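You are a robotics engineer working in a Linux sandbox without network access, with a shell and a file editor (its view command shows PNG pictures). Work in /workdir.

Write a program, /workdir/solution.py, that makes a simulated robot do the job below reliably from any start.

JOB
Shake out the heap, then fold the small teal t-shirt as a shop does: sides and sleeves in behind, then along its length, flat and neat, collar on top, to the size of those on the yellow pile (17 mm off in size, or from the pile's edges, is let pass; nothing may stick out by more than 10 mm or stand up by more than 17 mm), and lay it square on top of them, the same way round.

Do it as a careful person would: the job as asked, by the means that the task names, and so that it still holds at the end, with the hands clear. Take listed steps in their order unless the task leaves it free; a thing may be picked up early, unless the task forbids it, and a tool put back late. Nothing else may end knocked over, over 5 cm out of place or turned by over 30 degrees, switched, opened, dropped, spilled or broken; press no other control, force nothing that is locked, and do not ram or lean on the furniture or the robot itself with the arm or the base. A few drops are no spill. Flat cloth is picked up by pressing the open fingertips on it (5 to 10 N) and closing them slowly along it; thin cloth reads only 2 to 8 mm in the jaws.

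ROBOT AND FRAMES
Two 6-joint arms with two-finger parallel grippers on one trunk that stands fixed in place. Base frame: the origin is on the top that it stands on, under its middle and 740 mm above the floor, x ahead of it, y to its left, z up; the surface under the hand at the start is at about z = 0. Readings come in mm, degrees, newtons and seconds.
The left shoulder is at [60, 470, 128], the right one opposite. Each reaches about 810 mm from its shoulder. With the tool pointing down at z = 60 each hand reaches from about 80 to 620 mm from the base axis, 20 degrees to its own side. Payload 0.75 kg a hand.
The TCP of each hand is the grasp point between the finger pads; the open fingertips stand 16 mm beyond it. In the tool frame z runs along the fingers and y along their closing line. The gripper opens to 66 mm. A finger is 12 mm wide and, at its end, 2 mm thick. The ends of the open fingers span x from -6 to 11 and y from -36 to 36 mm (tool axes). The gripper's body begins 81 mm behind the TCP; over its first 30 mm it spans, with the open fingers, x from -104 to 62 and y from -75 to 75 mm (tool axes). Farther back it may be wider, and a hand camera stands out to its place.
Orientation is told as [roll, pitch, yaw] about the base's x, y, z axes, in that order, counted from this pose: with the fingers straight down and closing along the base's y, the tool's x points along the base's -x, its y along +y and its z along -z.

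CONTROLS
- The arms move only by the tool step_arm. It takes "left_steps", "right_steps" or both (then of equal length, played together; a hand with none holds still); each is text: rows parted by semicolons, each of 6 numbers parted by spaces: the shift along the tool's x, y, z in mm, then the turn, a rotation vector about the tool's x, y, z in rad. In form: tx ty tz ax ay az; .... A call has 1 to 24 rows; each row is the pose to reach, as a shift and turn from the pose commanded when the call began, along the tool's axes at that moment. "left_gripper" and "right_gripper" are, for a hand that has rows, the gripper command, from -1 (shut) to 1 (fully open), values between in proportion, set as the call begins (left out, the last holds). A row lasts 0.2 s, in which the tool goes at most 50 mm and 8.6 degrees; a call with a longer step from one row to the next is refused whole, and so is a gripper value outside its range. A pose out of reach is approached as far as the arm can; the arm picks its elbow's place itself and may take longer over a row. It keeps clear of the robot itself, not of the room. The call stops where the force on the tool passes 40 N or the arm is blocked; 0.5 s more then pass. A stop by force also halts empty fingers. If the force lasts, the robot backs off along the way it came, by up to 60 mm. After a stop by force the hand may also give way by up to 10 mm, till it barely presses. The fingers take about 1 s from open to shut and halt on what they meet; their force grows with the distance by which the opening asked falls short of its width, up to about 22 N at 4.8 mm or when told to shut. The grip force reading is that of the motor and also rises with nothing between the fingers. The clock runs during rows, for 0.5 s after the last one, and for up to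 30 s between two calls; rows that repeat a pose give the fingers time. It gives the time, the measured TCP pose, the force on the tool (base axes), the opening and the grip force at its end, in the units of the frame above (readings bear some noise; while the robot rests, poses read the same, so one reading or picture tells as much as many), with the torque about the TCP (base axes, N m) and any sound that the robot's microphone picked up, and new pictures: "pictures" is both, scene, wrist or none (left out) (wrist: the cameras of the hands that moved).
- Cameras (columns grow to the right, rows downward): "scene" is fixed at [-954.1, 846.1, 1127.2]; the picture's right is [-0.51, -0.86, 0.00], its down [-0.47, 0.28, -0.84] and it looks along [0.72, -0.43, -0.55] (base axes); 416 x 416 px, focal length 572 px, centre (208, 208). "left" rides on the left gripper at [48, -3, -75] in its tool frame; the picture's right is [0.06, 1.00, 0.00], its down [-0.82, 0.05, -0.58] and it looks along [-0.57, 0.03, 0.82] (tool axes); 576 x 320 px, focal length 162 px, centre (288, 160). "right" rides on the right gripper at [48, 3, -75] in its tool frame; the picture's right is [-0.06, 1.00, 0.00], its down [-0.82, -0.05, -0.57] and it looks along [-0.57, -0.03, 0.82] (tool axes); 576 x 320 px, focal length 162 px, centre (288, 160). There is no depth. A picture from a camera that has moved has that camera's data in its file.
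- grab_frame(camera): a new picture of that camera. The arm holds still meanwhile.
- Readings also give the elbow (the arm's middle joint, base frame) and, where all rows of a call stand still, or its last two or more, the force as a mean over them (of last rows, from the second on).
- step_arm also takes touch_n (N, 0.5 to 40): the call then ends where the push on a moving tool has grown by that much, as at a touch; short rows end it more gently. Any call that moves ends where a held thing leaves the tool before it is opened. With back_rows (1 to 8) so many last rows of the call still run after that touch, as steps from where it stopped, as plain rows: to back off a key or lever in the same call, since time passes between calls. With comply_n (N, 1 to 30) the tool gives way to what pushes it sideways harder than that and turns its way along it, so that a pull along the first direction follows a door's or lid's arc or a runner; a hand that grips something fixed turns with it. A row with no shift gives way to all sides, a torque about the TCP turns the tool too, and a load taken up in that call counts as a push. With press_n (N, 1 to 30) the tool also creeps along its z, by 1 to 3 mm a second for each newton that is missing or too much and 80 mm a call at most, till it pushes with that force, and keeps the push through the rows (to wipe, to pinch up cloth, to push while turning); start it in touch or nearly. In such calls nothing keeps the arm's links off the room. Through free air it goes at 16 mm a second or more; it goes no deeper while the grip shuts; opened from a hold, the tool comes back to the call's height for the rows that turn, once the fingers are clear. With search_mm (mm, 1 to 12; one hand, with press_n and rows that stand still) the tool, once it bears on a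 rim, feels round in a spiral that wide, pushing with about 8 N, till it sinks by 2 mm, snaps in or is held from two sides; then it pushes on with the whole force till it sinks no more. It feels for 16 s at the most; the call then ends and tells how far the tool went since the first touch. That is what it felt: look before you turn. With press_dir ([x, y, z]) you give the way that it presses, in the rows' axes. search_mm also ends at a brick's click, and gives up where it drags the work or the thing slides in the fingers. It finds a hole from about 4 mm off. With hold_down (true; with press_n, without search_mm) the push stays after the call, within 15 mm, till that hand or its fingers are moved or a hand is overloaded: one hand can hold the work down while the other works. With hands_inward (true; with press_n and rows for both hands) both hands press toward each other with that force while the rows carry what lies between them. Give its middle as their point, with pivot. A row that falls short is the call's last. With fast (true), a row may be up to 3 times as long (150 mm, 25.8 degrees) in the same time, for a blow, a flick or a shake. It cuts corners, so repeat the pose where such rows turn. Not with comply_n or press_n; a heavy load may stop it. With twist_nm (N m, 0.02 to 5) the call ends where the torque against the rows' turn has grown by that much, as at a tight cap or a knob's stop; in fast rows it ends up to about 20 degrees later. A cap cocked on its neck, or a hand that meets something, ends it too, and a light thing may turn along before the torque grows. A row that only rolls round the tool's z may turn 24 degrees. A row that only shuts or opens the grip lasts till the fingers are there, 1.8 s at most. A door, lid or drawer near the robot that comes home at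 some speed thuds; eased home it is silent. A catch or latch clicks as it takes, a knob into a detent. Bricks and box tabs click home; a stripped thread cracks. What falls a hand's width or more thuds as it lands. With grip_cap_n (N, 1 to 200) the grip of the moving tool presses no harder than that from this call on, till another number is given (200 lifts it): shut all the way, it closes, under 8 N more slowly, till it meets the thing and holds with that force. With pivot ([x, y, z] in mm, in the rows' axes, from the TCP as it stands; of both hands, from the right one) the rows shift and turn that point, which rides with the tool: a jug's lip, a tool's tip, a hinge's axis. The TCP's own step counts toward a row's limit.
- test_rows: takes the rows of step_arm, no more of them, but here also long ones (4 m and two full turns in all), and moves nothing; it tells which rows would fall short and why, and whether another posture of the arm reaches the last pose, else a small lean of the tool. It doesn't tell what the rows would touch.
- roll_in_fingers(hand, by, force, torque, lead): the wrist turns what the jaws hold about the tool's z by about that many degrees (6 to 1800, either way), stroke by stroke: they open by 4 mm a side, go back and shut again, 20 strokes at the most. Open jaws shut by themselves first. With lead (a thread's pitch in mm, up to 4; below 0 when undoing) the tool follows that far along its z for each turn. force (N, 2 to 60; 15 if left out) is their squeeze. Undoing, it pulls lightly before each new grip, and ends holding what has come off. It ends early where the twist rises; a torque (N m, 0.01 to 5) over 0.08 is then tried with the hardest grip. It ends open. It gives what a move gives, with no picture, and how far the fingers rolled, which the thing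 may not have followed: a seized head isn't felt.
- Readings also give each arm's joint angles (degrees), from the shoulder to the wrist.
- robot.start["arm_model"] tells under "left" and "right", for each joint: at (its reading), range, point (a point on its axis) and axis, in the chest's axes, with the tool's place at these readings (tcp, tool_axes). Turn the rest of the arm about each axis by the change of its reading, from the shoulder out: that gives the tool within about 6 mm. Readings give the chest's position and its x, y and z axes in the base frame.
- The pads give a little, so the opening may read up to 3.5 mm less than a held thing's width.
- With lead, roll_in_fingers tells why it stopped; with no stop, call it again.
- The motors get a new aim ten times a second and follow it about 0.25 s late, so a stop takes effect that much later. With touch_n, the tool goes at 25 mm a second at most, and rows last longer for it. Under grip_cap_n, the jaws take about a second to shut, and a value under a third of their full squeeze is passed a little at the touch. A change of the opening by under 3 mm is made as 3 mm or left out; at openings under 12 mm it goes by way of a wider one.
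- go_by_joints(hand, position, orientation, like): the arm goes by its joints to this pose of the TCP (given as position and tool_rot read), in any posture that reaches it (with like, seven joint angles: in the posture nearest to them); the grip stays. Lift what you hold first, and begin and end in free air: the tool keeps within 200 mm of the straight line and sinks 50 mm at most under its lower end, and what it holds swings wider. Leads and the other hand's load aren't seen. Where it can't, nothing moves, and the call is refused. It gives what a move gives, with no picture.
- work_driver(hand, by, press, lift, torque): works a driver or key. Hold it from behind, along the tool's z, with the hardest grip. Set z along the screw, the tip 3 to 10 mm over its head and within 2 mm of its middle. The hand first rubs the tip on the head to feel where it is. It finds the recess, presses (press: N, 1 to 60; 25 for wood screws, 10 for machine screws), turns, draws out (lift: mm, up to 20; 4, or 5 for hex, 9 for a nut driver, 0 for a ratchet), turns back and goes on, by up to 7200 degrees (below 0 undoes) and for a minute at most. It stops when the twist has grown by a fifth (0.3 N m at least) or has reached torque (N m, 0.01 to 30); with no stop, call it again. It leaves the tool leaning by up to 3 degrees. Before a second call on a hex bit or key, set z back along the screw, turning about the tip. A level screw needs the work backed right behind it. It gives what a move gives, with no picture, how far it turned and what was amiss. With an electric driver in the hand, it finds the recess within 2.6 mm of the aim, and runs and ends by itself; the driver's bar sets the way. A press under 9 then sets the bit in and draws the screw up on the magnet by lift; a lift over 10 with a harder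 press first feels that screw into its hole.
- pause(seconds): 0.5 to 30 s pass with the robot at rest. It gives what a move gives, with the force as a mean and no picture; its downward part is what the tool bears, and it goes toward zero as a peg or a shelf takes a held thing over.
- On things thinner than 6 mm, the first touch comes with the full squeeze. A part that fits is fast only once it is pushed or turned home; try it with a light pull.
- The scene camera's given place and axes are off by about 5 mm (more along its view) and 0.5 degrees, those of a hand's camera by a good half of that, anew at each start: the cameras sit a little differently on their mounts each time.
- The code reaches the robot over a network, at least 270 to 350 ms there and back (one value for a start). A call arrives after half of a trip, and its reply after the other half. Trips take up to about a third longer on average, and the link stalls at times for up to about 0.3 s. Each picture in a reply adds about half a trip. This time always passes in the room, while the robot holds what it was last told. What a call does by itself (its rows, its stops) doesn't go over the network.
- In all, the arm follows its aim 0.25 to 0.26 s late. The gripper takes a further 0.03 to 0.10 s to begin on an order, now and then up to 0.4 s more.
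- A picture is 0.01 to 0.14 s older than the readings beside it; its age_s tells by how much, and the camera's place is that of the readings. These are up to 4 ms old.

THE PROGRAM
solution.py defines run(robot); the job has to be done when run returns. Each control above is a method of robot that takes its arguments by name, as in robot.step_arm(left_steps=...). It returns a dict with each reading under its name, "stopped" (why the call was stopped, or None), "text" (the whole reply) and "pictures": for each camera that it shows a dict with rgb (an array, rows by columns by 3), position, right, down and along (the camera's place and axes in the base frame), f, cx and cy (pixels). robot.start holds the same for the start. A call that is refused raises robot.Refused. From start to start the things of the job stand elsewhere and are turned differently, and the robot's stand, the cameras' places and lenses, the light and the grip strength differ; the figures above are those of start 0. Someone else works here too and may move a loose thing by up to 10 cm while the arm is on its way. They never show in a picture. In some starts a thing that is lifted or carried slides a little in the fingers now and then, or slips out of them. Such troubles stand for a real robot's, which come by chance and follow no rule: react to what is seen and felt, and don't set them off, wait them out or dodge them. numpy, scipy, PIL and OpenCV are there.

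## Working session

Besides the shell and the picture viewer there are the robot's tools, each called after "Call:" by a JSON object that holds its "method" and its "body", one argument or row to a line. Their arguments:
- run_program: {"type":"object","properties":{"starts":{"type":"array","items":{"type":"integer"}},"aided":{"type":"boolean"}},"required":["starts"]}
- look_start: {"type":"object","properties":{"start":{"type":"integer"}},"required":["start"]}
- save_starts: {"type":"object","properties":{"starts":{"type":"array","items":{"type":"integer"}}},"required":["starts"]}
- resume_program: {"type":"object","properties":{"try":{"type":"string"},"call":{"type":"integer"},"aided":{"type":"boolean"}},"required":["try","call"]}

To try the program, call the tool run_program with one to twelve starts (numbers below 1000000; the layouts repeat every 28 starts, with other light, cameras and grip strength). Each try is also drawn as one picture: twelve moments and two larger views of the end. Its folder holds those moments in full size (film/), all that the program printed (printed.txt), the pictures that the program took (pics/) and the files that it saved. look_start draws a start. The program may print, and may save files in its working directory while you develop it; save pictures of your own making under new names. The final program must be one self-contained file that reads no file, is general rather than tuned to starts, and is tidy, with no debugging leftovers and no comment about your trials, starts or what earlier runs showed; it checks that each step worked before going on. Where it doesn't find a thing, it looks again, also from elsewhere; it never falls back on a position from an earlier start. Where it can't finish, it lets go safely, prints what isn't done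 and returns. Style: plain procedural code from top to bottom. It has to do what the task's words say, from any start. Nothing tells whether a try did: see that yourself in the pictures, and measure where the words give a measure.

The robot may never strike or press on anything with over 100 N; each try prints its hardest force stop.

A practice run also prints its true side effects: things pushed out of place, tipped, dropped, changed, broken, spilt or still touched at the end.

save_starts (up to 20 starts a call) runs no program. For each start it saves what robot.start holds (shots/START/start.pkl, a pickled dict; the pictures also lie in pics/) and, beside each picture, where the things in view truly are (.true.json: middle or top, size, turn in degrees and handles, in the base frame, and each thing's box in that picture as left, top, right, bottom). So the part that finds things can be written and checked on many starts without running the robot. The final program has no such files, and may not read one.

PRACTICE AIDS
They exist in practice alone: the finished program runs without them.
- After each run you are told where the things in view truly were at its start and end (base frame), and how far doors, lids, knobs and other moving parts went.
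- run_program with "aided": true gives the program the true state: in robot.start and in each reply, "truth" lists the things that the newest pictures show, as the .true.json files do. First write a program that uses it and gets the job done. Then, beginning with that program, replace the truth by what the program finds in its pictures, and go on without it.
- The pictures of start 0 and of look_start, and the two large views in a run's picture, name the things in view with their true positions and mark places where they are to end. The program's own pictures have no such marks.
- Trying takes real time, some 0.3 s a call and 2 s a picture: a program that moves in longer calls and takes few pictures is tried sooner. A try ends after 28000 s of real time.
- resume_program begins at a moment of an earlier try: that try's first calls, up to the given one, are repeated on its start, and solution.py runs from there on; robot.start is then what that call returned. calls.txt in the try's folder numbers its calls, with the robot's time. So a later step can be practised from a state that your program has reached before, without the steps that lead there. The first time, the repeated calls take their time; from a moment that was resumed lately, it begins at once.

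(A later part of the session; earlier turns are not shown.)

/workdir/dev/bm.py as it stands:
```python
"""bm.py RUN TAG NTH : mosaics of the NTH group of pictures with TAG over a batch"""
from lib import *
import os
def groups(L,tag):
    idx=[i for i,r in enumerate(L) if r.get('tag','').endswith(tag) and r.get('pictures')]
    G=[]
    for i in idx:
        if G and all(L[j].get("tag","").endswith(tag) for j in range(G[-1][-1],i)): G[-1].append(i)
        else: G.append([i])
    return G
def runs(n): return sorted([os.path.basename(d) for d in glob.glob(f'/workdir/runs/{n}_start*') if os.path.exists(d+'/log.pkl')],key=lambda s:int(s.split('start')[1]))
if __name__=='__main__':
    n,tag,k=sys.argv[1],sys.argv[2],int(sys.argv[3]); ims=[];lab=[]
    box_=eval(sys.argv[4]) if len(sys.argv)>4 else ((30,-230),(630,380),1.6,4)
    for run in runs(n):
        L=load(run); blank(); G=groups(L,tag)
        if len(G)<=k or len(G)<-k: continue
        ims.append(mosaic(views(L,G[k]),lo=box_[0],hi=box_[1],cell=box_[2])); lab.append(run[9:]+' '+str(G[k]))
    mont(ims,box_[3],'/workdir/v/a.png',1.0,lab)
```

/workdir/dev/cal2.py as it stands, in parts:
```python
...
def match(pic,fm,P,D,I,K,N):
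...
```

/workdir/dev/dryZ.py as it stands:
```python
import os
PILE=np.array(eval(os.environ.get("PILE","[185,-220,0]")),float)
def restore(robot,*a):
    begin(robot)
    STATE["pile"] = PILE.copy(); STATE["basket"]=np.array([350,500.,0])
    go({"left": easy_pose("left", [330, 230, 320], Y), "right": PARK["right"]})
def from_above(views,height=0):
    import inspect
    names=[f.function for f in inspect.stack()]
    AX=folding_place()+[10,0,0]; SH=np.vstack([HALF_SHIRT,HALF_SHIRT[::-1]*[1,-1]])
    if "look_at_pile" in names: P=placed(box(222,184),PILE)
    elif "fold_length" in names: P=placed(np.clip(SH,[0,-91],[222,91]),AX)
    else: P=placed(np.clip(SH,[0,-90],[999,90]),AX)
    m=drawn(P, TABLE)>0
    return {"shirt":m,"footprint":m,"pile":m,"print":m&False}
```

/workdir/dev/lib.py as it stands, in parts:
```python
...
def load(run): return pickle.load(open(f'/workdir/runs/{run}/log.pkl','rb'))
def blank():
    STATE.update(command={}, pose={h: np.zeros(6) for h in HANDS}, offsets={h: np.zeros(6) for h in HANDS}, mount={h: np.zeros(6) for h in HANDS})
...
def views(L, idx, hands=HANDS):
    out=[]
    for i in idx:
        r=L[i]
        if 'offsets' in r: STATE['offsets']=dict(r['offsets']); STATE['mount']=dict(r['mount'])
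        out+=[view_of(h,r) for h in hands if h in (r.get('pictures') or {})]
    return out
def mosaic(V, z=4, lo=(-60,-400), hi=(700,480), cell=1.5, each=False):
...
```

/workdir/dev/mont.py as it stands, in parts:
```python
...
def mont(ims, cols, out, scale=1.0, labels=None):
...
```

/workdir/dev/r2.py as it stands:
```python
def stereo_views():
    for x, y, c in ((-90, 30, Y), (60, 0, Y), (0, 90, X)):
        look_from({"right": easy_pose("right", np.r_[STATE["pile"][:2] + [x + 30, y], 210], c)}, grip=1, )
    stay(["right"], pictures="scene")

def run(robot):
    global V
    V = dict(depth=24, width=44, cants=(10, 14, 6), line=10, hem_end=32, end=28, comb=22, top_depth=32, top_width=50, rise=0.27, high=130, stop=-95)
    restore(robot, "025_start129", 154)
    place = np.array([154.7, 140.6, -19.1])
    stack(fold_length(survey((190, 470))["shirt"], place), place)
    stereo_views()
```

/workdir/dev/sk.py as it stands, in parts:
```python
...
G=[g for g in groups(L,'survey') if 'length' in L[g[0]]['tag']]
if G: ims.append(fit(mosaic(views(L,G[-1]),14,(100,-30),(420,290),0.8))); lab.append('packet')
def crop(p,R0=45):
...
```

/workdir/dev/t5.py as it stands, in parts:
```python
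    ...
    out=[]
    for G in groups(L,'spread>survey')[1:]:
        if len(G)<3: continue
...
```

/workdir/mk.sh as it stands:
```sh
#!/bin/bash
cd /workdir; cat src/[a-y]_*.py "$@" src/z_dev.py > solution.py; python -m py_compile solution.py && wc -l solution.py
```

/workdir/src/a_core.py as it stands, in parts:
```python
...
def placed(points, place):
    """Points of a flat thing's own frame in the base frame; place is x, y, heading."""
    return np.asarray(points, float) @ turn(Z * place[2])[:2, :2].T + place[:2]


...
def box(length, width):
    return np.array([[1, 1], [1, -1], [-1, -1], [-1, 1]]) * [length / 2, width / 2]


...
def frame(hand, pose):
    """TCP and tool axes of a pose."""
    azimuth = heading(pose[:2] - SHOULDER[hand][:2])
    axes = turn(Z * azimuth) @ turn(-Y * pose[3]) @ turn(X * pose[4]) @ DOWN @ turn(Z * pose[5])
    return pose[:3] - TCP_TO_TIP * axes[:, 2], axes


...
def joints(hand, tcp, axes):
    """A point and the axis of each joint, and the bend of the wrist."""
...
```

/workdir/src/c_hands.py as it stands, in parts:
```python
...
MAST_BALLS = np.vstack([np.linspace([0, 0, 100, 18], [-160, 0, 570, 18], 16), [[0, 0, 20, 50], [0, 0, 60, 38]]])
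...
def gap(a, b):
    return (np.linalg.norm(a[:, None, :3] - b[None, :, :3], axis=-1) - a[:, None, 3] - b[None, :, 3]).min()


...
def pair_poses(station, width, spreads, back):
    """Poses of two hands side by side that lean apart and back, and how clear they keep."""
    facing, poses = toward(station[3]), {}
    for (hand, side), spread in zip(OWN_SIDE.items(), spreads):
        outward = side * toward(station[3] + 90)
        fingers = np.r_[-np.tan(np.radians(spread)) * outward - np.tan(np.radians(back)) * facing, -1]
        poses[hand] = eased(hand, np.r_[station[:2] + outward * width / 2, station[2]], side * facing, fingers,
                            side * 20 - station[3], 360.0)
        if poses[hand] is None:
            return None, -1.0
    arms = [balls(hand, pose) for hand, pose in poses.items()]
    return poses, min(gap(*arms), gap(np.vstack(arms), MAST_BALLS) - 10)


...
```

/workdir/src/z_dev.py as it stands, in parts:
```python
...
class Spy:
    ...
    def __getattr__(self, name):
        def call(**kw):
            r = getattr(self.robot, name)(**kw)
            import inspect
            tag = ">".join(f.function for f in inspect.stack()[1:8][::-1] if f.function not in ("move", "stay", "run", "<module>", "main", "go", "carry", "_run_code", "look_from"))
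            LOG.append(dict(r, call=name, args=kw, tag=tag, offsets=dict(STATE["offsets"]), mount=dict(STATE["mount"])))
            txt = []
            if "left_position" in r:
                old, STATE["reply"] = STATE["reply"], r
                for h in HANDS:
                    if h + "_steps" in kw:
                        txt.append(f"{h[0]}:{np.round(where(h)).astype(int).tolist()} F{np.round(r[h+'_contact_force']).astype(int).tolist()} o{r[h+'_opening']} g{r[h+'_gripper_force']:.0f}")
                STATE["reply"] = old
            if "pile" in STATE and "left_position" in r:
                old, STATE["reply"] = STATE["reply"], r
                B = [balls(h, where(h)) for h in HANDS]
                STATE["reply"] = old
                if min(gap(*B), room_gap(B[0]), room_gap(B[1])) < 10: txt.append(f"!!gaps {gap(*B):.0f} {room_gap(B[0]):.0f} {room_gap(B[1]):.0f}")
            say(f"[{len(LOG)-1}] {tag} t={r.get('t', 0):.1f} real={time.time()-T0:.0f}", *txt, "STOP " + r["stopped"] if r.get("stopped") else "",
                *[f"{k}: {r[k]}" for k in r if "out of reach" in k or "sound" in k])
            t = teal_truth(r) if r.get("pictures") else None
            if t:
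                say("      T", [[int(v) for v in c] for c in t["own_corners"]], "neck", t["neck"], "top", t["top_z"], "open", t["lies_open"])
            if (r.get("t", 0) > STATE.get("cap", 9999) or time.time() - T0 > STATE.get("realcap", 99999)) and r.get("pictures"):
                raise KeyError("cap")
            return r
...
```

```bash
cd /workdir; python - <<'E'
s=open('src/c_hands.py').read()
s=s.replace('''    return poses, min(gap(*arms), gap(np.vstack(arms), MAST_BALLS) - 10)''','''    bend = min(joints(hand, *frame(hand, pose))[1] for hand, pose in poses.items())
    return poses, min(gap(*arms), gap(np.vstack(arms), MAST_BALLS) - 10, max(2 * (bend - 12), 1))''')
open('src/c_hands.py','w').write(s)
s=open('dev/dryZ.py').read()
s=s.replace("P=placed(np.clip(SH,[0,-91],[222,91]),AX)","P=placed(box(222,184)+[326,0],AX)")
open('dev/dryZ.py','w').write(s)
E
./mk.sh dev/r2.py dev/dryZ.py; time PILE=[132,-253,-8] python dev/fake.py 015_start1 0 | cut -c1-170
```

```text
1387 solution.py
[1] dry>restore t=1.8 real=0 l:[330, 230, 320, 0, 0, -42] F[-1, 0, 0] o66.0 g0 r:[330, -300, 280, 0, 0, 0] F[0, 0, 0] o66.0 g0 
[2] dry>survey t=4.4 real=0 l:[190, 220, 300, 0, 0, -63] F[-1, 0, 0] o66 g0 r:[190, -40, 300, 6, 0, 73] F[0, 0, 0] o66 g0 
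[3] dry>survey t=7.0 real=0 l:[470, 220, 300, 12, 0, -31] F[-1, 0, 0] o66 g0 r:[470, -40, 300, 39, 0, 39] F[0, 0, 0] o66 g0 
strip [363.3, 64.2, -20.0] [432.4, 183.0]
[4] dry>fold_length>pinch t=11.2 real=1 l:[209, 196, 130, 23, -16, 44] F[-1, 0, 0] o50.0 g0 r:[162, 62, 130, 17, -9, 9] F[0, 0, 0] o50.0 g0 
[5] dry>fold_length>pinch>nip t=13.0 real=1 l:[190, 202, 32, 23, -16, 44] F[-1, 0, 0] o50.0 g0 r:[144, 70, 32, 17, -9, 9] F[0, 0, 0] o50.0 g0 
[6] dry>fold_length>pinch>nip t=14.4 real=1 l:[191, 201, 5, 23, -16, 44] F[-1, 0, 0] o50.0 g0 r:[145, 70, 5, 17, -9, 9] F[0, 0, 0] o50.0 g0 
[7] dry>fold_length>pinch>nip t=15.8 real=1 l:[194, 200, 5, 23, -16, 44] F[-1, 0, 0] o50.0 g0 r:[148, 68, 5, 17, -9, 9] F[0, 0, 0] o50.0 g0 
[8] dry>fold_length>pinch>nip t=18.0 real=1 l:[218, 193, 4, 23, -16, 44] F[-1, 0, 0] o3.0 g0 r:[172, 59, 4, 17, -9, 9] F[0, 0, 0] o3.0 g0 
top held [-179.3, 0.2] 141.6 0.8 end [203.4, 0.2]
[9] dry>fold_length t=20.8 real=2 l:[399, 128, 129, 15, -29, 61] F[-1, 0, 0] o3.0 g0 r:[350, -7, 129, 8, 2, -12] F[0, 0, 0] o3.0 g0 
[10] dry>fold_length t=23.6 real=2 l:[580, 62, 35, 32, -30, 58] F[-1, 0, 0] o3.0 g0 r:[529, -72, 35, 13, 4, -28] F[0, 0, 0] o3.0 g0 
[11] dry>fold_length>let_go t=24.8 real=2 l:[580, 62, 35, 32, -30, 58] F[-1, 0, 0] o22.0 g0 r:[529, -72, 35, 13, 4, -28] F[0, 0, 0] o22.0 g0 
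[12] dry>fold_length>let_go t=26.0 real=2 l:[603, 54, 44, 40, -31, 54] F[-1, 0, 0] o22.0 g0 r:[552, -81, 44, 19, 4, -29] F[0, 0, 0] o22.0 g0 
[13] dry>fold_length>let_go t=27.4 real=2 l:[603, 54, 169, 49, -31, 49] F[-1, 0, 0] o22.0 g0 r:[552, -81, 169, 28, 4, -28] F[0, 0, 0] o22.0 g0 
[14] fold_length>survey t=31.6 real=2 l:[500, 221, 303, 18, 0, -28] F[-1, 0, 0] o66 g0 r:[499, -41, 303, 42, 0, 36] F[0, 0, 0] o66 g0 
[15] fold_length>survey t=33.6 real=2 l:[350, 222, 303, 0, 0, -41] F[-1, 0, 0] o66 g0 r:[349, -41, 303, 21, 0, 54] F[0, 0, 0] o66 g0 
[16] dry>stack t=35.4 real=2 l:[330, 402, 283, 0, 0, 0] F[-1, 0, 0] o66 g0 
[17] stack>look_at_pile t=41.0 real=2 r:[107, -196, 282, 1, 0, -64] F[0, 0, 0] o66 g0 
[18] stack>look_at_pile t=43.2 real=2 r:[56, -229, 278, -3, 0, -89] F[0, 0, 0] o66 g0 
[19] stack>look_at_pile t=48.8 real=2 r:[152, -262, 278, -9, 0, 59] F[0, 0, 0] o66 g0 
[20] stack>look_at_pile t=50.2 real=2 r:[156, -264, 278, -9, 0, 65] F[0, 0, 0] o66 g0 
piled [132.0, -253.0, -8.3] [224.3, 185.8] packet [461.4, 28.5, -19.8] [224.1, 186.2]
[21] dry>stack>pinch t=54.0 real=3 l:[393, 128, 133, 22, -19, 58] F[-1, 0, 0] o44.0 g0 r:[346, -4, 133, 20, -6, -11] F[0, 0, 0] o44.0 g0 
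[22] dry>stack>pinch>nip t=55.8 real=3 l:[377, 132, 36, 22, -19, 58] F[-1, 0, 0] o44.0 g0 r:[331, 3, 36, 20, -6, -11] F[0, 0, 0] o44.0 g0 
[23] dry>stack>pinch>nip t=57.2 real=3 l:[377, 130, 6, 22, -19, 58] F[-1, 0, 0] o44.0 g0 r:[332, 3, 7, 20, -6, -11] F[0, 0, 0] o44.0 g0 
[24] dry>stack>pinch>nip t=58.6 real=3 l:[381, 128, 6, 22, -19, 58] F[-1, 0, 0] o44.0 g0 r:[336, 2, 7, 20, -6, -11] F[0, 0, 0] o44.0 g0 
[25] dry>stack>pinch>nip t=60.8 real=3 l:[402, 123, 4, 22, -19, 58] F[-1, 0, 0] o3.0 g0 r:[356, -6, 4, 20, -6, -11] F[0, 0, 0] o3.0 g0 
held [-87.8, -0.1] 137.0
[26] dry>stack t=62.8 real=6 l:[430, 114, 133, 10, -22, 64] F[-1, 0, 0] o3.0 g0 r:[384, -17, 133, 23, 6, -15] F[0, 0, 0] o3.0 g0 
[27] dry>stack t=66.6 real=6 l:[273, -203, 133, 45, 0, 19] F[-1, 0, 0] o3.0 g0 r:[252, -341, 133, -6, 0, -48] F[0, 0, 0] o3.0 g0 
[28] dry>stack t=69.0 real=6 l:[132, -182, 133, 36, -23, 12] F[-1, 0, 0] o3.0 g0 r:[112, -320, 133, -20, 24, -11] F[0, 0, 0] o3.0 g0 
[29] dry>stack t=71.4 real=6 l:[48, -170, 81, 47, -13, 5] F[-1, 0, 0] o3.0 g0 r:[28, -308, 81, -14, 11, 19] F[0, 0, 0] o3.0 g0 
[30] dry>stack>settle t=72.6 real=6 l:[48, -171, 79, 47, -13, 5] F[-1, 0, 0] o3.0 g0 r:[28, -307, 79, -14, 11, 19] F[0, 0, 0] o3.0 g0 
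[31] dry>stack>let_go t=73.8 real=6 l:[48, -171, 79, 47, -13, 5] F[-1, 0, 0] o22.0 g0 r:[28, -307, 79, -14, 11, 19] F[0, 0, 0] o22.0 g0 
[32] dry>stack>let_go t=75.0 real=6 l:[26, -168, 88, 47, -12, 4] F[-1, 0, 0] o22.0 g0 r:[6, -304, 88, -12, 13, 26] F[0, 0, 0] o22.0 g0 
[33] dry>stack>let_go t=76.4 real=6 l:[26, -168, 213, 47, -12, 4] F[-1, 0, 0] o22.0 g0 r:[6, -304, 213, -24, 13, 23] F[0, 0, 0] o22.0 g0 
[34] dry>stack t=81.0 real=6 l:[330, 402, 282, 0, 0, 0] F[-1, 0, 0] o22.0 g0 
[35] stack>look_at_pile t=85.0 real=6 r:[57, -229, 278, -3, 0, -89] F[0, 0, 0] o66 g0 
[36] stack>look_at_pile t=90.6 real=6 r:[153, -262, 278, -9, 0, 58] F[0, 0, 0] o66 g0 
[37] stack>look_at_pile t=92.0 real=6 r:[157, -264, 278, -9, 0, 65] F[0, 0, 0] o66 g0 
laid [132.0, -253.0, -8.3] [224.2, 185.8]
[38] dry>stereo_views t=93.8 real=6 r:[72, -224, 213, -3, 0, 87] F[0, 0, 0] o66 g0 
[39] dry>stereo_views t=95.8 real=6 r:[222, -254, 213, 0, 0, 53] F[0, 0, 0] o66 g0 
[40] dry>stereo_views t=99.6 real=6 r:[162, -164, 213, 0, 0, -18] F[0, 0, 0] o66 g0 
[41] dry>stereo_views t=100.6 real=6 r:[162, -164, 213, 0, 0, -18] F[0, 0, 0] o66 g0 

real	0m7.453s
user	0m7.275s
sys	0m0.188s
```

```bash
cd /workdir; ./mk.sh dev/r2.py; sed -i 's/(100,-30),(420,290),0.8/(300,-130),(620,190),0.8/' dev/sk.py
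```

```text
1372 solution.py
```

Call:
{"method": "resume_program", "body": {
  "try": "025_start129",
  "call": 154,
  "aided": true
}}

```text
start 129: the program ran to its end; ended at 520 s after 46 calls; force stops 0; side effects: none; picture: runs/031_start129/film.png
truly, at the start (base frame, mm): small teal t-shirt middle [140.0, 198.0, 37.0], its own corners (two of the hem, then the upper outer ends) [[147.0, 131.0, 1.0], [138.0, 189.0, 2.0], [247.0, 232.0, 1.0], [66.0, 143.0, 1.0]], the middle of its top edge [163.0, 241.0, 7.0], 18% lying open; washing basket middle [362.0, 511.0, 45.0], turned 171.0 degrees; folded yellow t-shirt middle [138.0, -254.0, 39.0], turned -98.0 degrees; folded yellow t-shirt middle [136.0, -257.0, 18.0], turned -100.0 degrees; right ironing board middle [135.0, -251.0, 4.0], turned -99.0 degrees
truly, at the end (base frame, mm): small teal t-shirt middle [126.0, -260.0, 60.0], its own corners (two of the hem, then the upper outer ends) [[238.0, -167.0, 54.0], [213.0, -324.0, 62.0], [162.0, -229.0, 60.0], [128.0, -268.0, 54.0]], the middle of its top edge [231.0, -290.0, 57.0], 31% lying open; folded yellow t-shirt middle [137.0, -254.0, 39.0], turned -98.0 degrees; folded yellow t-shirt middle [136.0, -257.0, 18.0], turned -100.0 degrees; right ironing board middle [135.0, -251.0, 4.0], turned -99.0 degrees; washing basket middle [362.0, 511.0, 45.0], turned 171.0 degrees
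```

```bash
cd /workdir; cat runs/031_start129/trace.txt | grep -v "nip t=" | cut -c1-200; cd dev; python sk.py 031_start129
```

```text
[1] survey t=399.8 real=7 l:[189, 221, 293, 0, 0, -62] F[1, 0, -2] o66.0 g0 r:[190, -36, 287, 5, 0, 73] F[3, 11, 7] o66.0 g0 
      T [[583, 60, 15], [536, -41, 19], [265, 156, 13], [265, 84, 29]] neck [169.0, 135.0, 2.0] top 30.0 open 0.6
[2] survey t=402.9 real=11 l:[468, 222, 293, 12, 0, -31] F[-8, 5, -6] o66.0 g0 r:[469, -40, 291, 38, 0, 40] F[-8, -7, -5] o66.0 g0 
      T [[583, 60, 15], [536, -41, 19], [265, 156, 13], [265, 84, 29]] neck [169.0, 135.0, 2.0] top 30.0 open 0.6
strip [367.9, 75.0, -20.9] [428.8, 200.4]
[3] fold_length>pinch t=408.2 real=18 l:[226, 206, 124, 15, -11, 50] F[3, -4, 1] o50.0 g0 r:[157, 64, 126, 17, -9, 11] F[0, -9, -2] o50.0 g0 
top held [-165.5, -6.1] 149.1 -4.4 end [199.5, -5.9]
[11] fold_length t=423.4 real=155 l:[404, 134, 120, 6, -15, 67] F[-6, 4, -2] o3.5 g33 r:[351, -7, 114, 23, 4, -9] F[-3, -6, -2] o2.8 g33 
      T [[582, 63, 16], [533, -44, 19], [389, 107, 62], [398, 57, 18]] neck [364.0, 58.0, 114.0] top 136.0 open 0.4
[12] fold_length t=426.5 real=195 l:[566, 67, 30, 23, -15, 62] F[-7, 4, 1] o3.5 g33 r:[525, -73, 25, 20, 13, -31] F[-8, -7, 2] o3.0 g33 
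[13] fold_length>settle t=427.9 real=207 l:[573, 70, 31, 23, -15, 62] F[-7, 5, 1] o3.5 g33 r:[530, -71, 30, 20, 13, -31] F[-9, -7, -1] o2.9 g33 
[14] fold_length>let_go t=430.4 real=232 l:[574, 70, 30, 23, -15, 62] F[-5, 4, 1] o21.4 g0 r:[531, -71, 31, 20, 13, -31] F[-3, -2, 0] o21.9 g0 
[15] fold_length>let_go t=431.7 real=242 l:[596, 63, 27, 31, -15, 60] F[9, -6, 0] o21.4 g0 r:[555, -82, 39, 20, 14, -32] F[-10, -7, 0] o21.9 g0 
[16] fold_length>let_go t=433.3 real=259 l:[598, 62, 143, 39, -15, 57] F[0, -1, -4] o21.4 g0 r:[558, -79, 145, 27, 14, -30] F[1, 0, -3] o21.9 g0 
[17] fold_length>survey t=437.6 real=276 l:[499, 218, 285, 16, 0, -28] F[3, -2, -1] o66.0 g0 r:[502, -39, 276, 40, 0, 36] F[4, 4, 1] o65.7 g0 
      T [[609, 74, 14], [556, -53, 18], [527, 48, 11], [484, 16, 6]] neck [583.0, -22.0, 9.0] top 39.0 open 0.3
[18] fold_length>survey t=440.2 real=280 l:[350, 219, 294, 0, 0, -41] F[7, -6, 4] o66.0 g0 r:[350, -37, 284, 20, 0, 54] F[3, 3, -1] o65.7 g0 
      T [[609, 74, 14], [556, -53, 18], [527, 48, 11], [484, 16, 6]] neck [583.0, -22.0, 9.0] top 39.0 open 0.3
[19] stack t=442.6 real=283 l:[330, 399, 276, 0, 0, 0] F[5, -1, 4] o66.0 g0 
[20] stack>look_at_pile t=448.5 real=291 r:[106, -197, 274, -1, 0, -64] F[1, 5, 2] o65.7 g0 
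[21] stack>look_at_pile t=450.8 real=296 r:[55, -231, 268, -6, 0, -88] F[0, 5, 2] o65.7 g0 
      T [[609, 74, 14], [556, -53, 18], [527, 48, 11], [484, 16, 6]] neck [583.0, -22.0, 9.0] top 39.0 open 0.3
[22] stack>look_at_pile t=456.8 real=302 r:[148, -267, 268, -8, 0, 59] F[-1, -1, -1] o65.7 g0 
[23] stack>look_at_pile t=458.3 real=304 r:[153, -270, 268, -9, 0, 65] F[-1, -3, -4] o65.7 g0 
      T [[609, 74, 14], [556, -53, 18], [527, 48, 11], [484, 16, 6]] neck [583.0, -22.0, 9.0] top 39.0 open 0.3
piled [132.4, -253.7, -9.5] [208.2, 175.9] packet [493.6, 27.9, -20.9] [208.7, 222.1]
[24] stack>pinch t=463.0 real=313 l:[434, 142, 127, 15, -13, 66] F[-5, 4, -1] o44.0 g0 r:[379, -23, 124, 19, -5, -13] F[-5, -7, -2] o43.7 g0 
held [-77.4, -1.1] 161.1
[30] stack t=475.3 real=466 l:[474, 119, 125, 8, -22, 70] F[-9, 5, -2] o3.6 g33 r:[420, -35, 122, 9, 0, -18] F[-7, -9, -3] o3.0 g33 
      T [[595, 85, 9], [546, -48, 16], [516, 53, 20], [475, 20, 28]] neck [572.0, -16.0, 3.0] top 130.0 open 0.2
[31] stack t=480.1 real=557 l:[268, -195, 122, 41, 0, 21] F[-4, 12, -1] o3.3 g33 r:[248, -353, 121, -9, 1, -49] F[5, 3, 0] o2.9 g33 
      T [[369, -185, 13], [367, -332, 16], [305, -247, 13], [276, -290, 23]] neck [382.0, -294.0, 3.0] top 129.0 open 0.2
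[32] stack t=483.2 real=591 l:[134, -169, 109, 28, -11, 14] F[-1, 2, -3] o3.2 g33 r:[111, -331, 123, -25, 11, -10] F[2, 1, 1] o2.9 g33 
      T [[301, -200, 16], [265, -343, 24], [234, -248, 61], [195, -285, 60]] neck [279.0, -309.0, 14.0] top 133.0 open 0.3
[33] stack t=486.3 real=618 l:[50, -157, 71, 31, -4, 8] F[0, 10, 0] o3.2 g33 r:[26, -316, 71, -18, -7, 22] F[1, 2, 3] o2.9 g33 
[34] stack>settle t=487.6 real=629 l:[49, -159, 76, 31, -4, 8] F[0, 8, -1] o3.2 g33 r:[27, -320, 73, -19, -7, 22] F[1, 2, -3] o2.9 g33 
[35] stack>settle t=488.9 real=641 l:[51, -159, 77, 31, -4, 8] F[-1, 10, 0] o3.2 g33 r:[26, -320, 77, -19, -7, 22] F[1, -1, -4] o2.9 g33 
[36] stack>let_go t=490.5 real=655 l:[52, -160, 78, 31, -4, 8] F[0, 8, 1] o22.2 g0 r:[25, -320, 77, -19, -7, 22] F[0, -1, -2] o21.9 g0 
[37] stack>let_go t=491.8 real=665 l:[29, -158, 76, 31, -3, 6] F[0, -10, -1] o22.2 g0 r:[4, -318, 88, -20, -5, 28] F[2, -3, -1] o21.9 g0 
[38] stack>let_go t=493.4 real=668 l:[29, -158, 191, 33, -3, 6] F[1, -2, -2] o22.2 g0 r:[2, -316, 209, -26, -5, 30] F[0, 1, -3] o21.9 g0 
[39] stack t=497.9 real=673 l:[331, 399, 272, -1, 0, 0] F[5, -1, 2] o22.2 g0 
[40] stack>look_at_pile t=502.2 real=678 r:[56, -230, 262, -4, -1, -89] F[0, 0, -2] o65.7 g0 
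      T [[238, -167, 54], [213, -324, 62], [162, -229, 60], [128, -268, 54]] neck [231.0, -290.0, 57.0] top 82.0 open 0.3
[41] stack>look_at_pile t=508.3 real=684 r:[151, -264, 266, -8, 0, 58] F[-2, -3, -4] o65.7 g0 
[42] stack>look_at_pile t=509.8 real=686 r:[155, -266, 266, -9, 0, 64] F[-2, -3, -4] o65.7 g0 
      T [[238, -167, 54], [213, -324, 62], [162, -229, 60], [128, -268, 54]] neck [231.0, -290.0, 57.0] top 82.0 open 0.3
laid [130.5, -257.1, -9.6] [202.0, 214.0]
[43] stereo_views t=512.0 real=689 r:[73, -226, 207, -5, 0, 87] F[0, 0, 3] o65.7 g0 
      T [[238, -167, 54], [213, -324, 62], [162, -229, 60], [128, -268, 54]] neck [231.0, -290.0, 57.0] top 82.0 open 0.3
[44] stereo_views t=514.3 real=692 r:[219, -256, 201, 0, 0, 53] F[-4, -3, -2] o65.7 g0 
      T [[238, -167, 54], [213, -324, 62], [162, -229, 60], [128, -268, 54]] neck [231.0, -290.0, 57.0] top 82.0 open 0.3
[45] stereo_views t=518.5 real=697 r:[162, -167, 202, 0, 0, -18] F[-2, -6, -3] o65.7 g0 
      T [[238, -167, 54], [213, -324, 62], [162, -229, 60], [128, -268, 54]] neck [231.0, -290.0, 57.0] top 82.0 open 0.3
[46] stereo_views t=519.7 real=699 r:[162, -167, 203, 0, 0, -18] F[-2, -4, -3] o65.7 g0 
      T [[238, -167, 54], [213, -324, 62], [162, -229, 60], [128, -268, 54]] neck [231.0, -290.0, 57.0] top 82.0 open 0.3
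```

View /workdir/v/a.png

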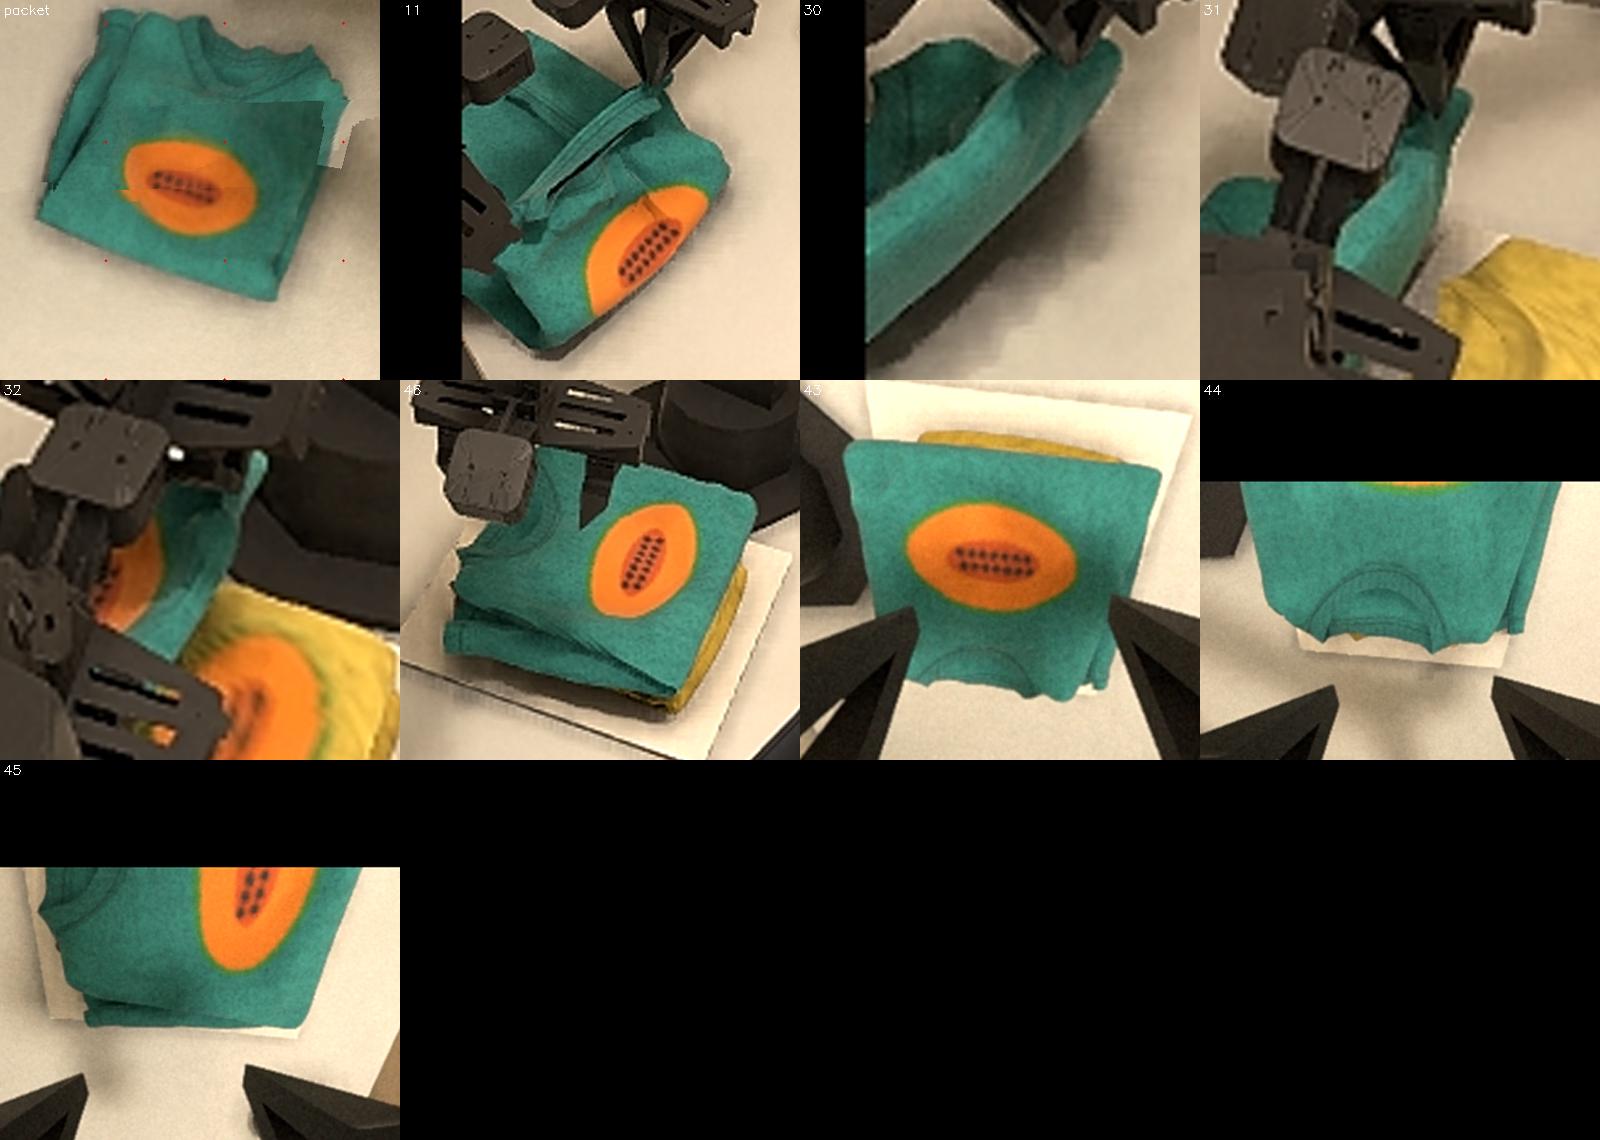

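```bash
cd /workdir; cat dev/bm.py | head -70; for r in runs/025_*; do echo == $r; python - $r <<'E'
import sys,re
last=None;t0=0
for l in open(sys.argv[1]+'/trace.txt'):
    m=re.match(r'\[(\d+)\] (\S*) t=([\d.]+)',l)
    if m:
        tag=[t for t in m[2].split('>') if t in('open_out','lay_by_hem','lay_by_shoulders','change_hands','put_down','fold_right','fold_left','fold_length','stack','learn_the_room')]
        tag='>'.join(tag) or 'survey'
        if tag!=last and tag!='survey': print('  [%s] %s %s'%(m[1],m[3],tag))
        last=tag
    elif l.split()[0] in('pile','length','SETBACK','MISSED','ready?','READY','aim','crease','CAP','strip'): print('      ',l.strip()[:150])
E
done
```

```text
"""bm.py RUN TAG NTH : mosaics of the NTH group of pictures with TAG over a batch"""
from lib import *
import os
def groups(L,tag):
    idx=[i for i,r in enumerate(L) if r.get('tag','').endswith(tag) and r.get('pictures')]
    G=[]
    for i in idx:
        if G and all(L[j].get("tag","").endswith(tag) for j in range(G[-1][-1],i)): G[-1].append(i)
        else: G.append([i])
    return G
def runs(n): return sorted([os.path.basename(d) for d in glob.glob(f'/workdir/runs/{n}_start*') if os.path.exists(d+'/log.pkl')],key=lambda s:int(s.split('start')[1]))
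if __name__=='__main__':
    n,tag,k=sys.argv[1],sys.argv[2],int(sys.argv[3]); ims=[];lab=[]
    box_=eval(sys.argv[4]) if len(sys.argv)>4 else ((30,-230),(630,380),1.6,4)
    for run in runs(n):
        L=load(run); blank(); G=groups(L,tag)
        if len(G)<=k or len(G)<-k: continue
        ims.append(mosaic(views(L,G[k]),lo=box_[0],hi=box_[1],cell=box_[2])); lab.append(run[9:]+' '+str(G[k]))
    mont(ims,box_[3],'/workdir/v/a.png',1.0,lab)
== runs/025_start124
  [1] 2.6 learn_the_room
       pile [178.0, -234.0, -12.0] basket [360.0, 506.0, -10.0]
  [13] 61.0 open_out
       length 479.4
  [45] 138.4 lay_by_hem
       ready? [157.2, 129.4, 350.6] astray [12.2, -31.6, 370.6] err -3.7 at [6.4, 62.4] print 0.0
  [62] 187.0 lay_by_shoulders
       ready? [160.8, 158.7, 340.6] astray [15.8, -2.3, 360.6] err 6.8 at [14.0, 0.0] print 0.0
  [80] 236.2 lay_by_shoulders
  [99] 285.4 lay_by_hem
       SETBACK the cloth slipped from a hand
  [108] 301.1 put_down
  [116] 324.5 open_out
       length 507.3
       ready? [357.2, 182.0, -37.4] astray [212.2, 21.0, -17.4] err 138.5 at [279.7, 158.0] print 4656.0
  [146] 403.4 lay_by_shoulders
       CAP
== runs/025_start125
  [1] 2.6 learn_the_room
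       pile [178.0, -204.0, -12.0] basket [381.0, 488.0, 0.0]
  [11] 43.8 open_out
       SETBACK the cloth slipped from a hand
  [19] 59.1 put_down
  [26] 78.3 open_out
       length 482.0
  [57] 153.4 lay_by_hem
  [75] 204.6 lay_by_hem
       ready? [148.2, 170.5, 348.7] astray [3.2, -20.5, 368.7] err 5.5 at [102.0, -243.0] print 0.0
  [93] 253.5 lay_by_shoulders
  [112] 301.6 lay_by_hem
       SETBACK the cloth slipped from a hand
  [120] 315.5 put_down
  [128] 337.4 open_out
       length 512.7
       CAP
== runs/025_start126
  [1] 2.8 learn_the_room
       pile [154.0, -204.0, 4.0] basket [369.0, 506.0, -8.0]
  [11] 43.3 open_out
       length 469.8
       length 433.8
       length 490.9
       ready? [322.6, 232.3, -39.3] astray [177.6, 32.3, -19.3] err 115.7 at [328.1, 158.0] print 0.0
  [74] 191.8 lay_by_shoulders
       ready? [160.7, 186.8, -19.9] astray [15.7, -13.2, 0.1] err 3.4 at [102.0, 243.0] print 0.0
  [92] 241.3 lay_by_shoulders
       ready? [161.7, 193.5, -21.0] astray [16.7, -6.5, -1.0] err -8.1 at [102.0, 243.0] print 0.0
       READY [164.4, 194.2, -21.2]
  [112] 289.5 fold_right
       MISSED left right
       crease [-93, -94, -93, -91, -88, -84, -81, -72, -50, -43]
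       aim 100.0
  [133] 329.1 fold_left
       crease [101, 103, 102, 99, 101, 108, 113, 119, 122, 125]
       crease [105, 106, 106, 106, 105, 108, 111, 111, 110, 111]
       crease [-97, -94, -92, -91, -86, -81, -81, -73, -52, -45]
       strip [377.2, 123.6, -17.8] [433.1, 196.8]
  [160] 384.2 fold_length
  [175] 418.6 stack
       MISSED right
== runs/025_start127
  [1] 2.6 learn_the_room
       pile [76.0, -222.0, -4.0] basket [324.0, 437.0, 2.0]
  [11] 44.6 open_out
       length 509.1
  [42] 118.5 open_out
       length 504.4
  [73] 193.5 open_out
       length 501.3
  [106] 271.3 open_out
       length 527.8
  [138] 347.2 open_out
       length 523.1
       CAP
== runs/025_start128
  [1] 2.7 learn_the_room
       pile [106.0, -246.0, 4.0] basket [330.0, 464.0, 12.0]
  [11] 43.7 open_out
       length 491.7
  [40] 112.8 open_out
       length 520.9
       ready? [313.0, 206.0, -36.9] astray [168.0, 45.0, -16.9] err 130.7 at [334.2, 158.0] print 0.0
  [73] 192.4 lay_by_shoulders
       ready? [164.8, 160.3, -20.5] astray [19.8, -0.7, -0.5] err -3.2 at [437.0, -109.4] print 0.0
       READY [166.8, 159.7, -20.3]
  [91] 237.9 fold_right
== runs/025_start129
  [1] 2.6 learn_the_room
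       pile [130.0, -258.0, -12.0] basket [357.0, 512.0, -10.0]
  [12] 49.0 open_out
       length 506.8
  [44] 130.3 open_out
       length 494.7
       ready? [317.6, 215.3, -38.6] astray [172.6, 75.3, -18.6] err 136.3 at [334.2, 158.0] print 0.0
  [77] 214.8 lay_by_shoulders
       ready? [158.6, 134.6, -18.8] astray [13.6, -5.4, 1.2] err 0.7 at [0.0, 52.0] print 0.0
  [95] 266.0 lay_by_shoulders
       ready? [149.9, 141.9, -19.1] astray [4.9, 1.9, 0.9] err -6.2 at [9.6, 67.6] print 56.0
       READY [154.7, 140.6, -19.1]
  [114] 314.8 fold_right
       crease [-89, -86, -87, -87, -89, -92, -93, -100, -99, -96]
       aim 95.4
  [128] 345.6 fold_left
       crease [102, 105, 106, 107, 112, 113, 119, 122, 125, 126]
       crease [102, 105, 106, 105, 108, 107, 106, 105, 99, 90]
       crease [-89, -88, -89, -88, -89, -92, -97, -103, -99, -98]
       strip [367.7, 75.1, -20.8] [429.8, 201.7]
  [155] 403.3 fold_length
  [170] 436.4 stack
== runs/025_start130
  [1] 2.8 learn_the_room
       pile [166.0, -234.0, -12.0] basket [549.0, 491.0, -14.0]
  [11] 44.2 open_out
       length 490.4
  [39] 113.8 open_out
       length 506.8
       ready? [320.7, 209.1, -40.6] astray [175.7, 51.1, -20.6] err 120.8 at [334.2, 158.0] print 0.0
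  [70] 190.5 lay_by_shoulders
       ready? [156.6, 158.3, 341.6] astray [11.6, 0.3, 361.6] err 10.0 at [0.0, 52.0] print 0.0
  [88] 240.6 lay_by_shoulders
       ready? [156.7, 151.0, -19.7] astray [11.7, -7.0, 0.3] err -4.8 at [437.0, 91.2] print 0.0
       READY [162.9, 149.3, -19.1]
  [104] 283.7 fold_right
       crease [-78, -76, -81, -82, -83, -87, -89, -93, -94, -93]
       aim 100.9
  [117] 311.6 fold_left
       crease [124, 187, 202, 201, 177, 140, 134, 123, 111, 94]
       crease [103, 110, 107, 108, 110, 110, 122, 127, 116, 96]
       crease [-71, -74, -81, -83, -87, -89, -96, -97, -96, -95]
       strip [375.5, 87.9, -19.4] [417.9, 211.5]
  [144] 368.8 fold_length
  [159] 401.4 stack
== runs/025_start131
  [1] 2.5 learn_the_room
       pile [190.0, -252.0, -12.0] basket [399.0, 509.0, -16.0]
  [11] 43.1 open_out
       length 491.8
  [39] 112.1 lay_by_hem
       ready? [158.1, 121.4, -10.8] astray [13.1, -24.6, 9.2] err 7.4 at [102.0, -243.0] print 0.0
  [57] 159.9 lay_by_shoulders
  [74] 204.2 lay_by_hem
       ready? [172.3, 156.8, -17.0] astray [27.3, 10.8, 3.0] err 8.5 at [102.0, 243.0] print 0.0
  [92] 252.9 lay_by_shoulders
       MISSED left
       ready? [155.2, 143.3, -19.7] astray [10.2, -2.7, 0.3] err -10.0 at [249.5, 158.0] print 0.0
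       READY [154.1, 140.6, -18.7]
  [115] 305.1 fold_right
       MISSED left
== runs/025_start132
  [1] 2.6 learn_the_room
       pile [184.0, -186.0, 4.0] basket [360.0, 497.0, 10.0]
  [11] 44.5 open_out
       length 361.6
       length 488.9
  [57] 155.2 lay_by_hem
       ready? [161.3, 172.6, -9.3] astray [16.3, -24.4, 10.7] err -3.4 at [36.4, -125.1] print 7936.0
  [75] 208.9 lay_by_hem
       MISSED right
  [91] 240.5 lay_by_hem>change_hands
  [105] 278.0 lay_by_hem
  [115] 311.9 lay_by_hem
       ready? [143.7, 168.4, -9.6] astray [-1.3, -28.6, 10.4] err 4.4 at [102.0, 243.0] print 0.0
  [133] 363.9 lay_by_shoulders
       CAP
== runs/025_start133
  [1] 2.5 learn_the_room
       pile [130.0, -240.0, -12.0] basket [324.0, 434.0, -12.0]
  [11] 43.6 open_out
       length 476.1
  [40] 112.0 open_out
       length 486.0
  [70] 185.0 open_out
       length 513.0
  [103] 266.2 lay_by_hem
       ready? [161.3, 110.2, 349.6] astray [16.3, -29.8, 369.6] err 16.2 at [102.0, -243.0] print 36.0
  [121] 313.1 lay_by_shoulders
       ready? [171.4, 157.8, -25.1] astray [26.4, 17.8, -5.1] err 50.0 at [102.0, 243.0] print 32.0
  [140] 362.6 lay_by_shoulders
       CAP
== runs/025_start134
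  [1] 2.6 learn_the_room
       pile [148.0, -234.0, -12.0] basket [399.0, 512.0, -4.0]
  [11] 44.3 open_out
       length 486.9
  [43] 120.3 open_out
       length 482.7
  [76] 198.4 open_out
       length 493.6
  [106] 271.0 open_out
       length 468.8
       length 508.4
  [156] 387.0 open_out
       CAP
== runs/025_start135
  [1] 2.5 learn_the_room
       pile [154.0, -234.0, -20.0] basket [384.0, 545.0, -6.0]
  [11] 44.3 open_out
       length 492.9
  [41] 116.0 open_out
       length 499.4
       ready? [350.2, 205.0, -41.5] astray [205.2, 50.0, -21.5] err 106.5 at [291.8, 158.0] print 0.0
  [73] 197.2 lay_by_shoulders
  [92] 245.2 lay_by_hem
       ready? [143.6, 138.0, -11.4] astray [-1.4, -17.0, 8.6] err 17.4 at [102.0, -243.0] print 0.0
  [110] 296.4 lay_by_shoulders
       ready? [158.2, 153.9, -20.7] astray [13.2, -1.1, -0.7] err -10.5 at [249.5, 158.0] print 0.0
       READY [159.6, 156.0, -21.2]
  [127] 340.8 fold_right
       crease [-96, -94, -94, -82, -79, -77, -91, -91, -84, -77]
       aim 95.9
  [141] 371.2 fold_left
       crease [97, 99, 99, 98, 101, 107, 110, 113, 124, 122]
       crease [99, 101, 100, 100, 105, 107, 106, 104, 103, 103]
       crease [-94, -92, -91, -81, -79, -88, -91, -93, -84, -82]
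       strip [372.9, 80.8, -20.3] [434.7, 196.5]
  [168] 428.5 fold_length
  [183] 462.9 stackTraceback (most recent call last):
  File "<stdin>", line 10, in <module>
IndexError: list index out of range
Traceback (most recent call last):
  File "<stdin>", line 10, in <module>
IndexError: list index out of range
Traceback (most recent call last):
  File "<stdin>", line 10, in <module>
IndexError: list index out of range
Traceback (most recent call last):
  File "<stdin>", line 10, in <module>
IndexError: list index out of range
Traceback (most recent call last):
  File "<stdin>", line 10, in <module>
IndexError: list index out of range
```

```bash
cd /workdir/dev; cat > oo.py <<'E'
"""oo.py NNN TAG: mosaics of the surveys that follow a step"""
from bm import *
ims=[];lab=[]
for run in runs(sys.argv[1]):
    L=load(run); blank()
    for g in groups(L,'spread>survey'):
        if sys.argv[2] in L[g[0]-1]['tag']:
            im=mosaic(views(L,g),lo=(60,-200),hi=(640,380),cell=float(sys.argv[3]) if len(sys.argv)>3 else 2.2)
            t=[x for x in L[g[-1]].get('truth') or [] if 'teal' in x['name']]
            c=580/im.shape[0]
            if t:
                for p,k in zip(t[0]['own_corners']+[t[0]['neck']],'hhssn'): cv2.putText(im,k,(int((380-p[1])/c)-4,int((640-p[0])/c)+4),0,0.5,(0,0,255),2)
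            nxt=L[g[-1]+1]['tag'].split('>') if g[-1]+1<len(L) else ['']
            ims.append(im); lab.append(run[9:]+' %d '%g[0]+''.join(x[-4:] for x in nxt if x in('open_out','lay_by_hem','lay_by_shoulders','fold_right')))
mont(ims,int(sys.argv[4]) if len(sys.argv)>4 else 7,'/workdir/v/a.png',1.0,lab)
E
python oo.py 025 open_out
```

```text
(no output)
```

View /workdir/v/a.png

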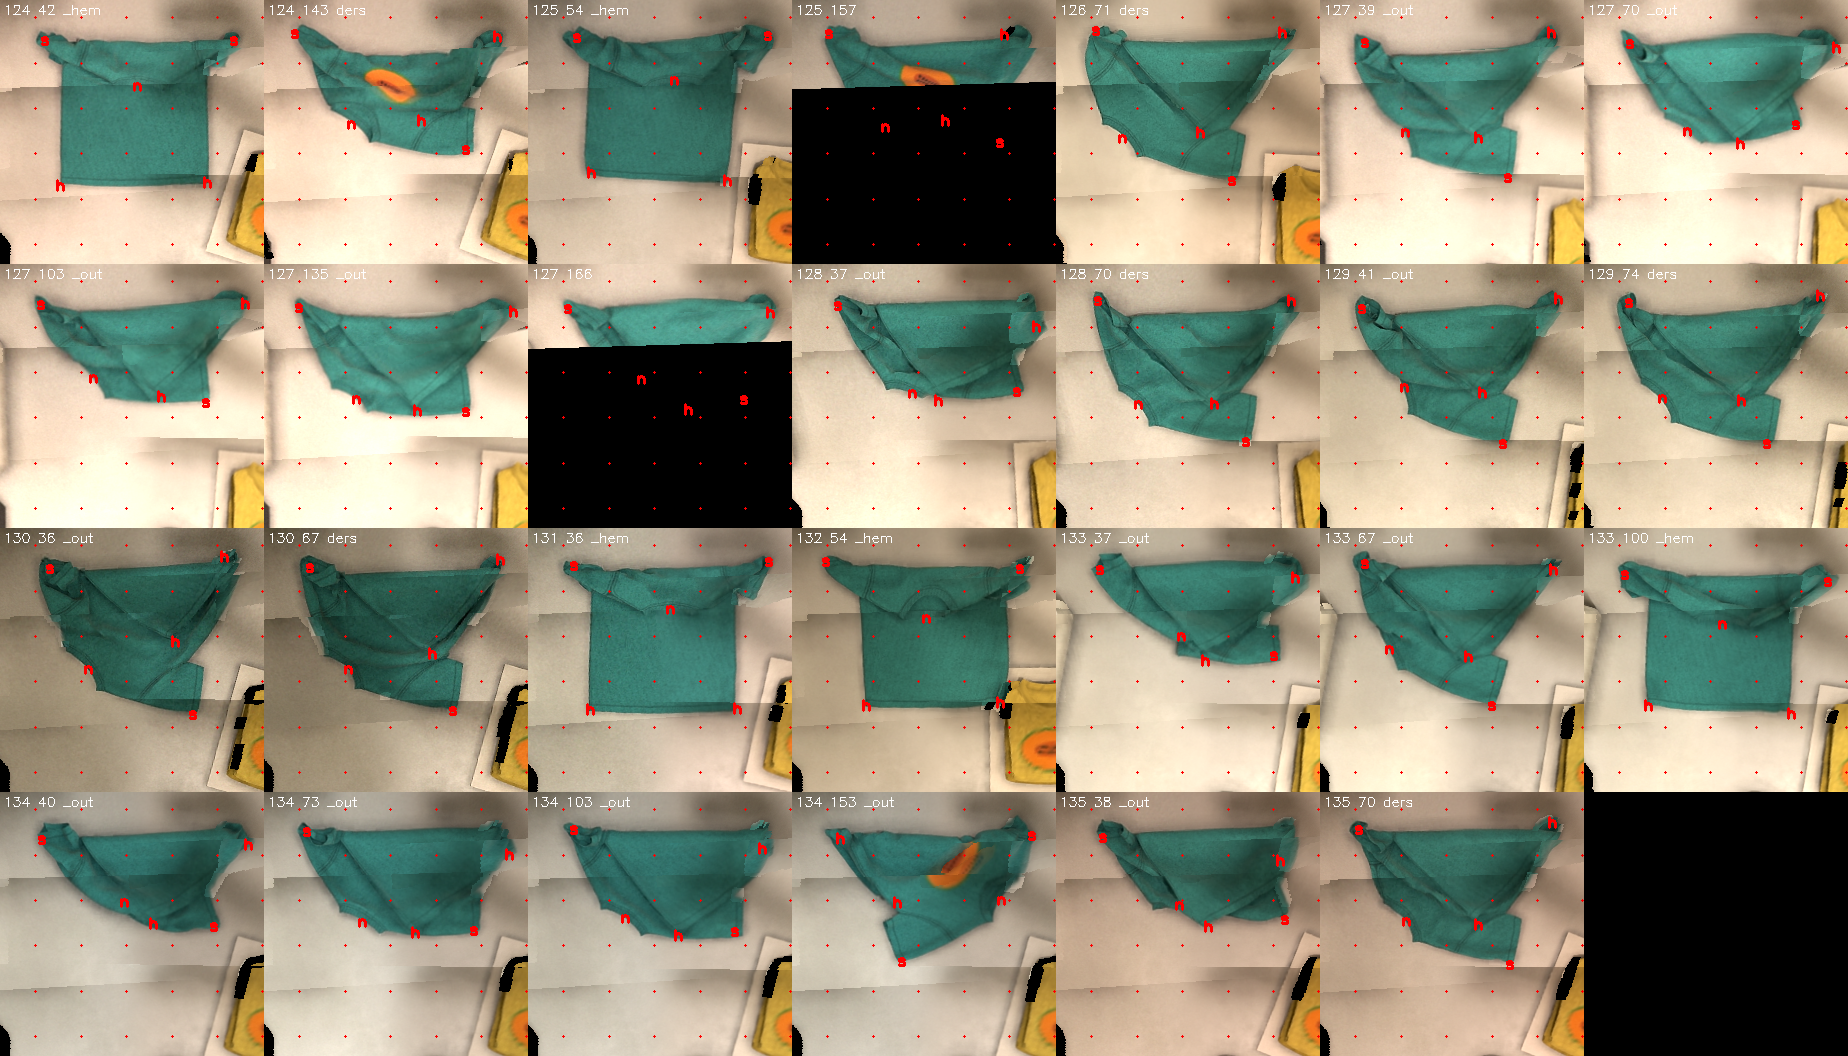

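```bash
cd /workdir/dev; python oo.py 025 lay_by_hem 2.0 6; cp ../v/a.png ../v/b.png; python oo.py 025 lay_by_shoulders 2.0 6
```

```text
(no output)
```

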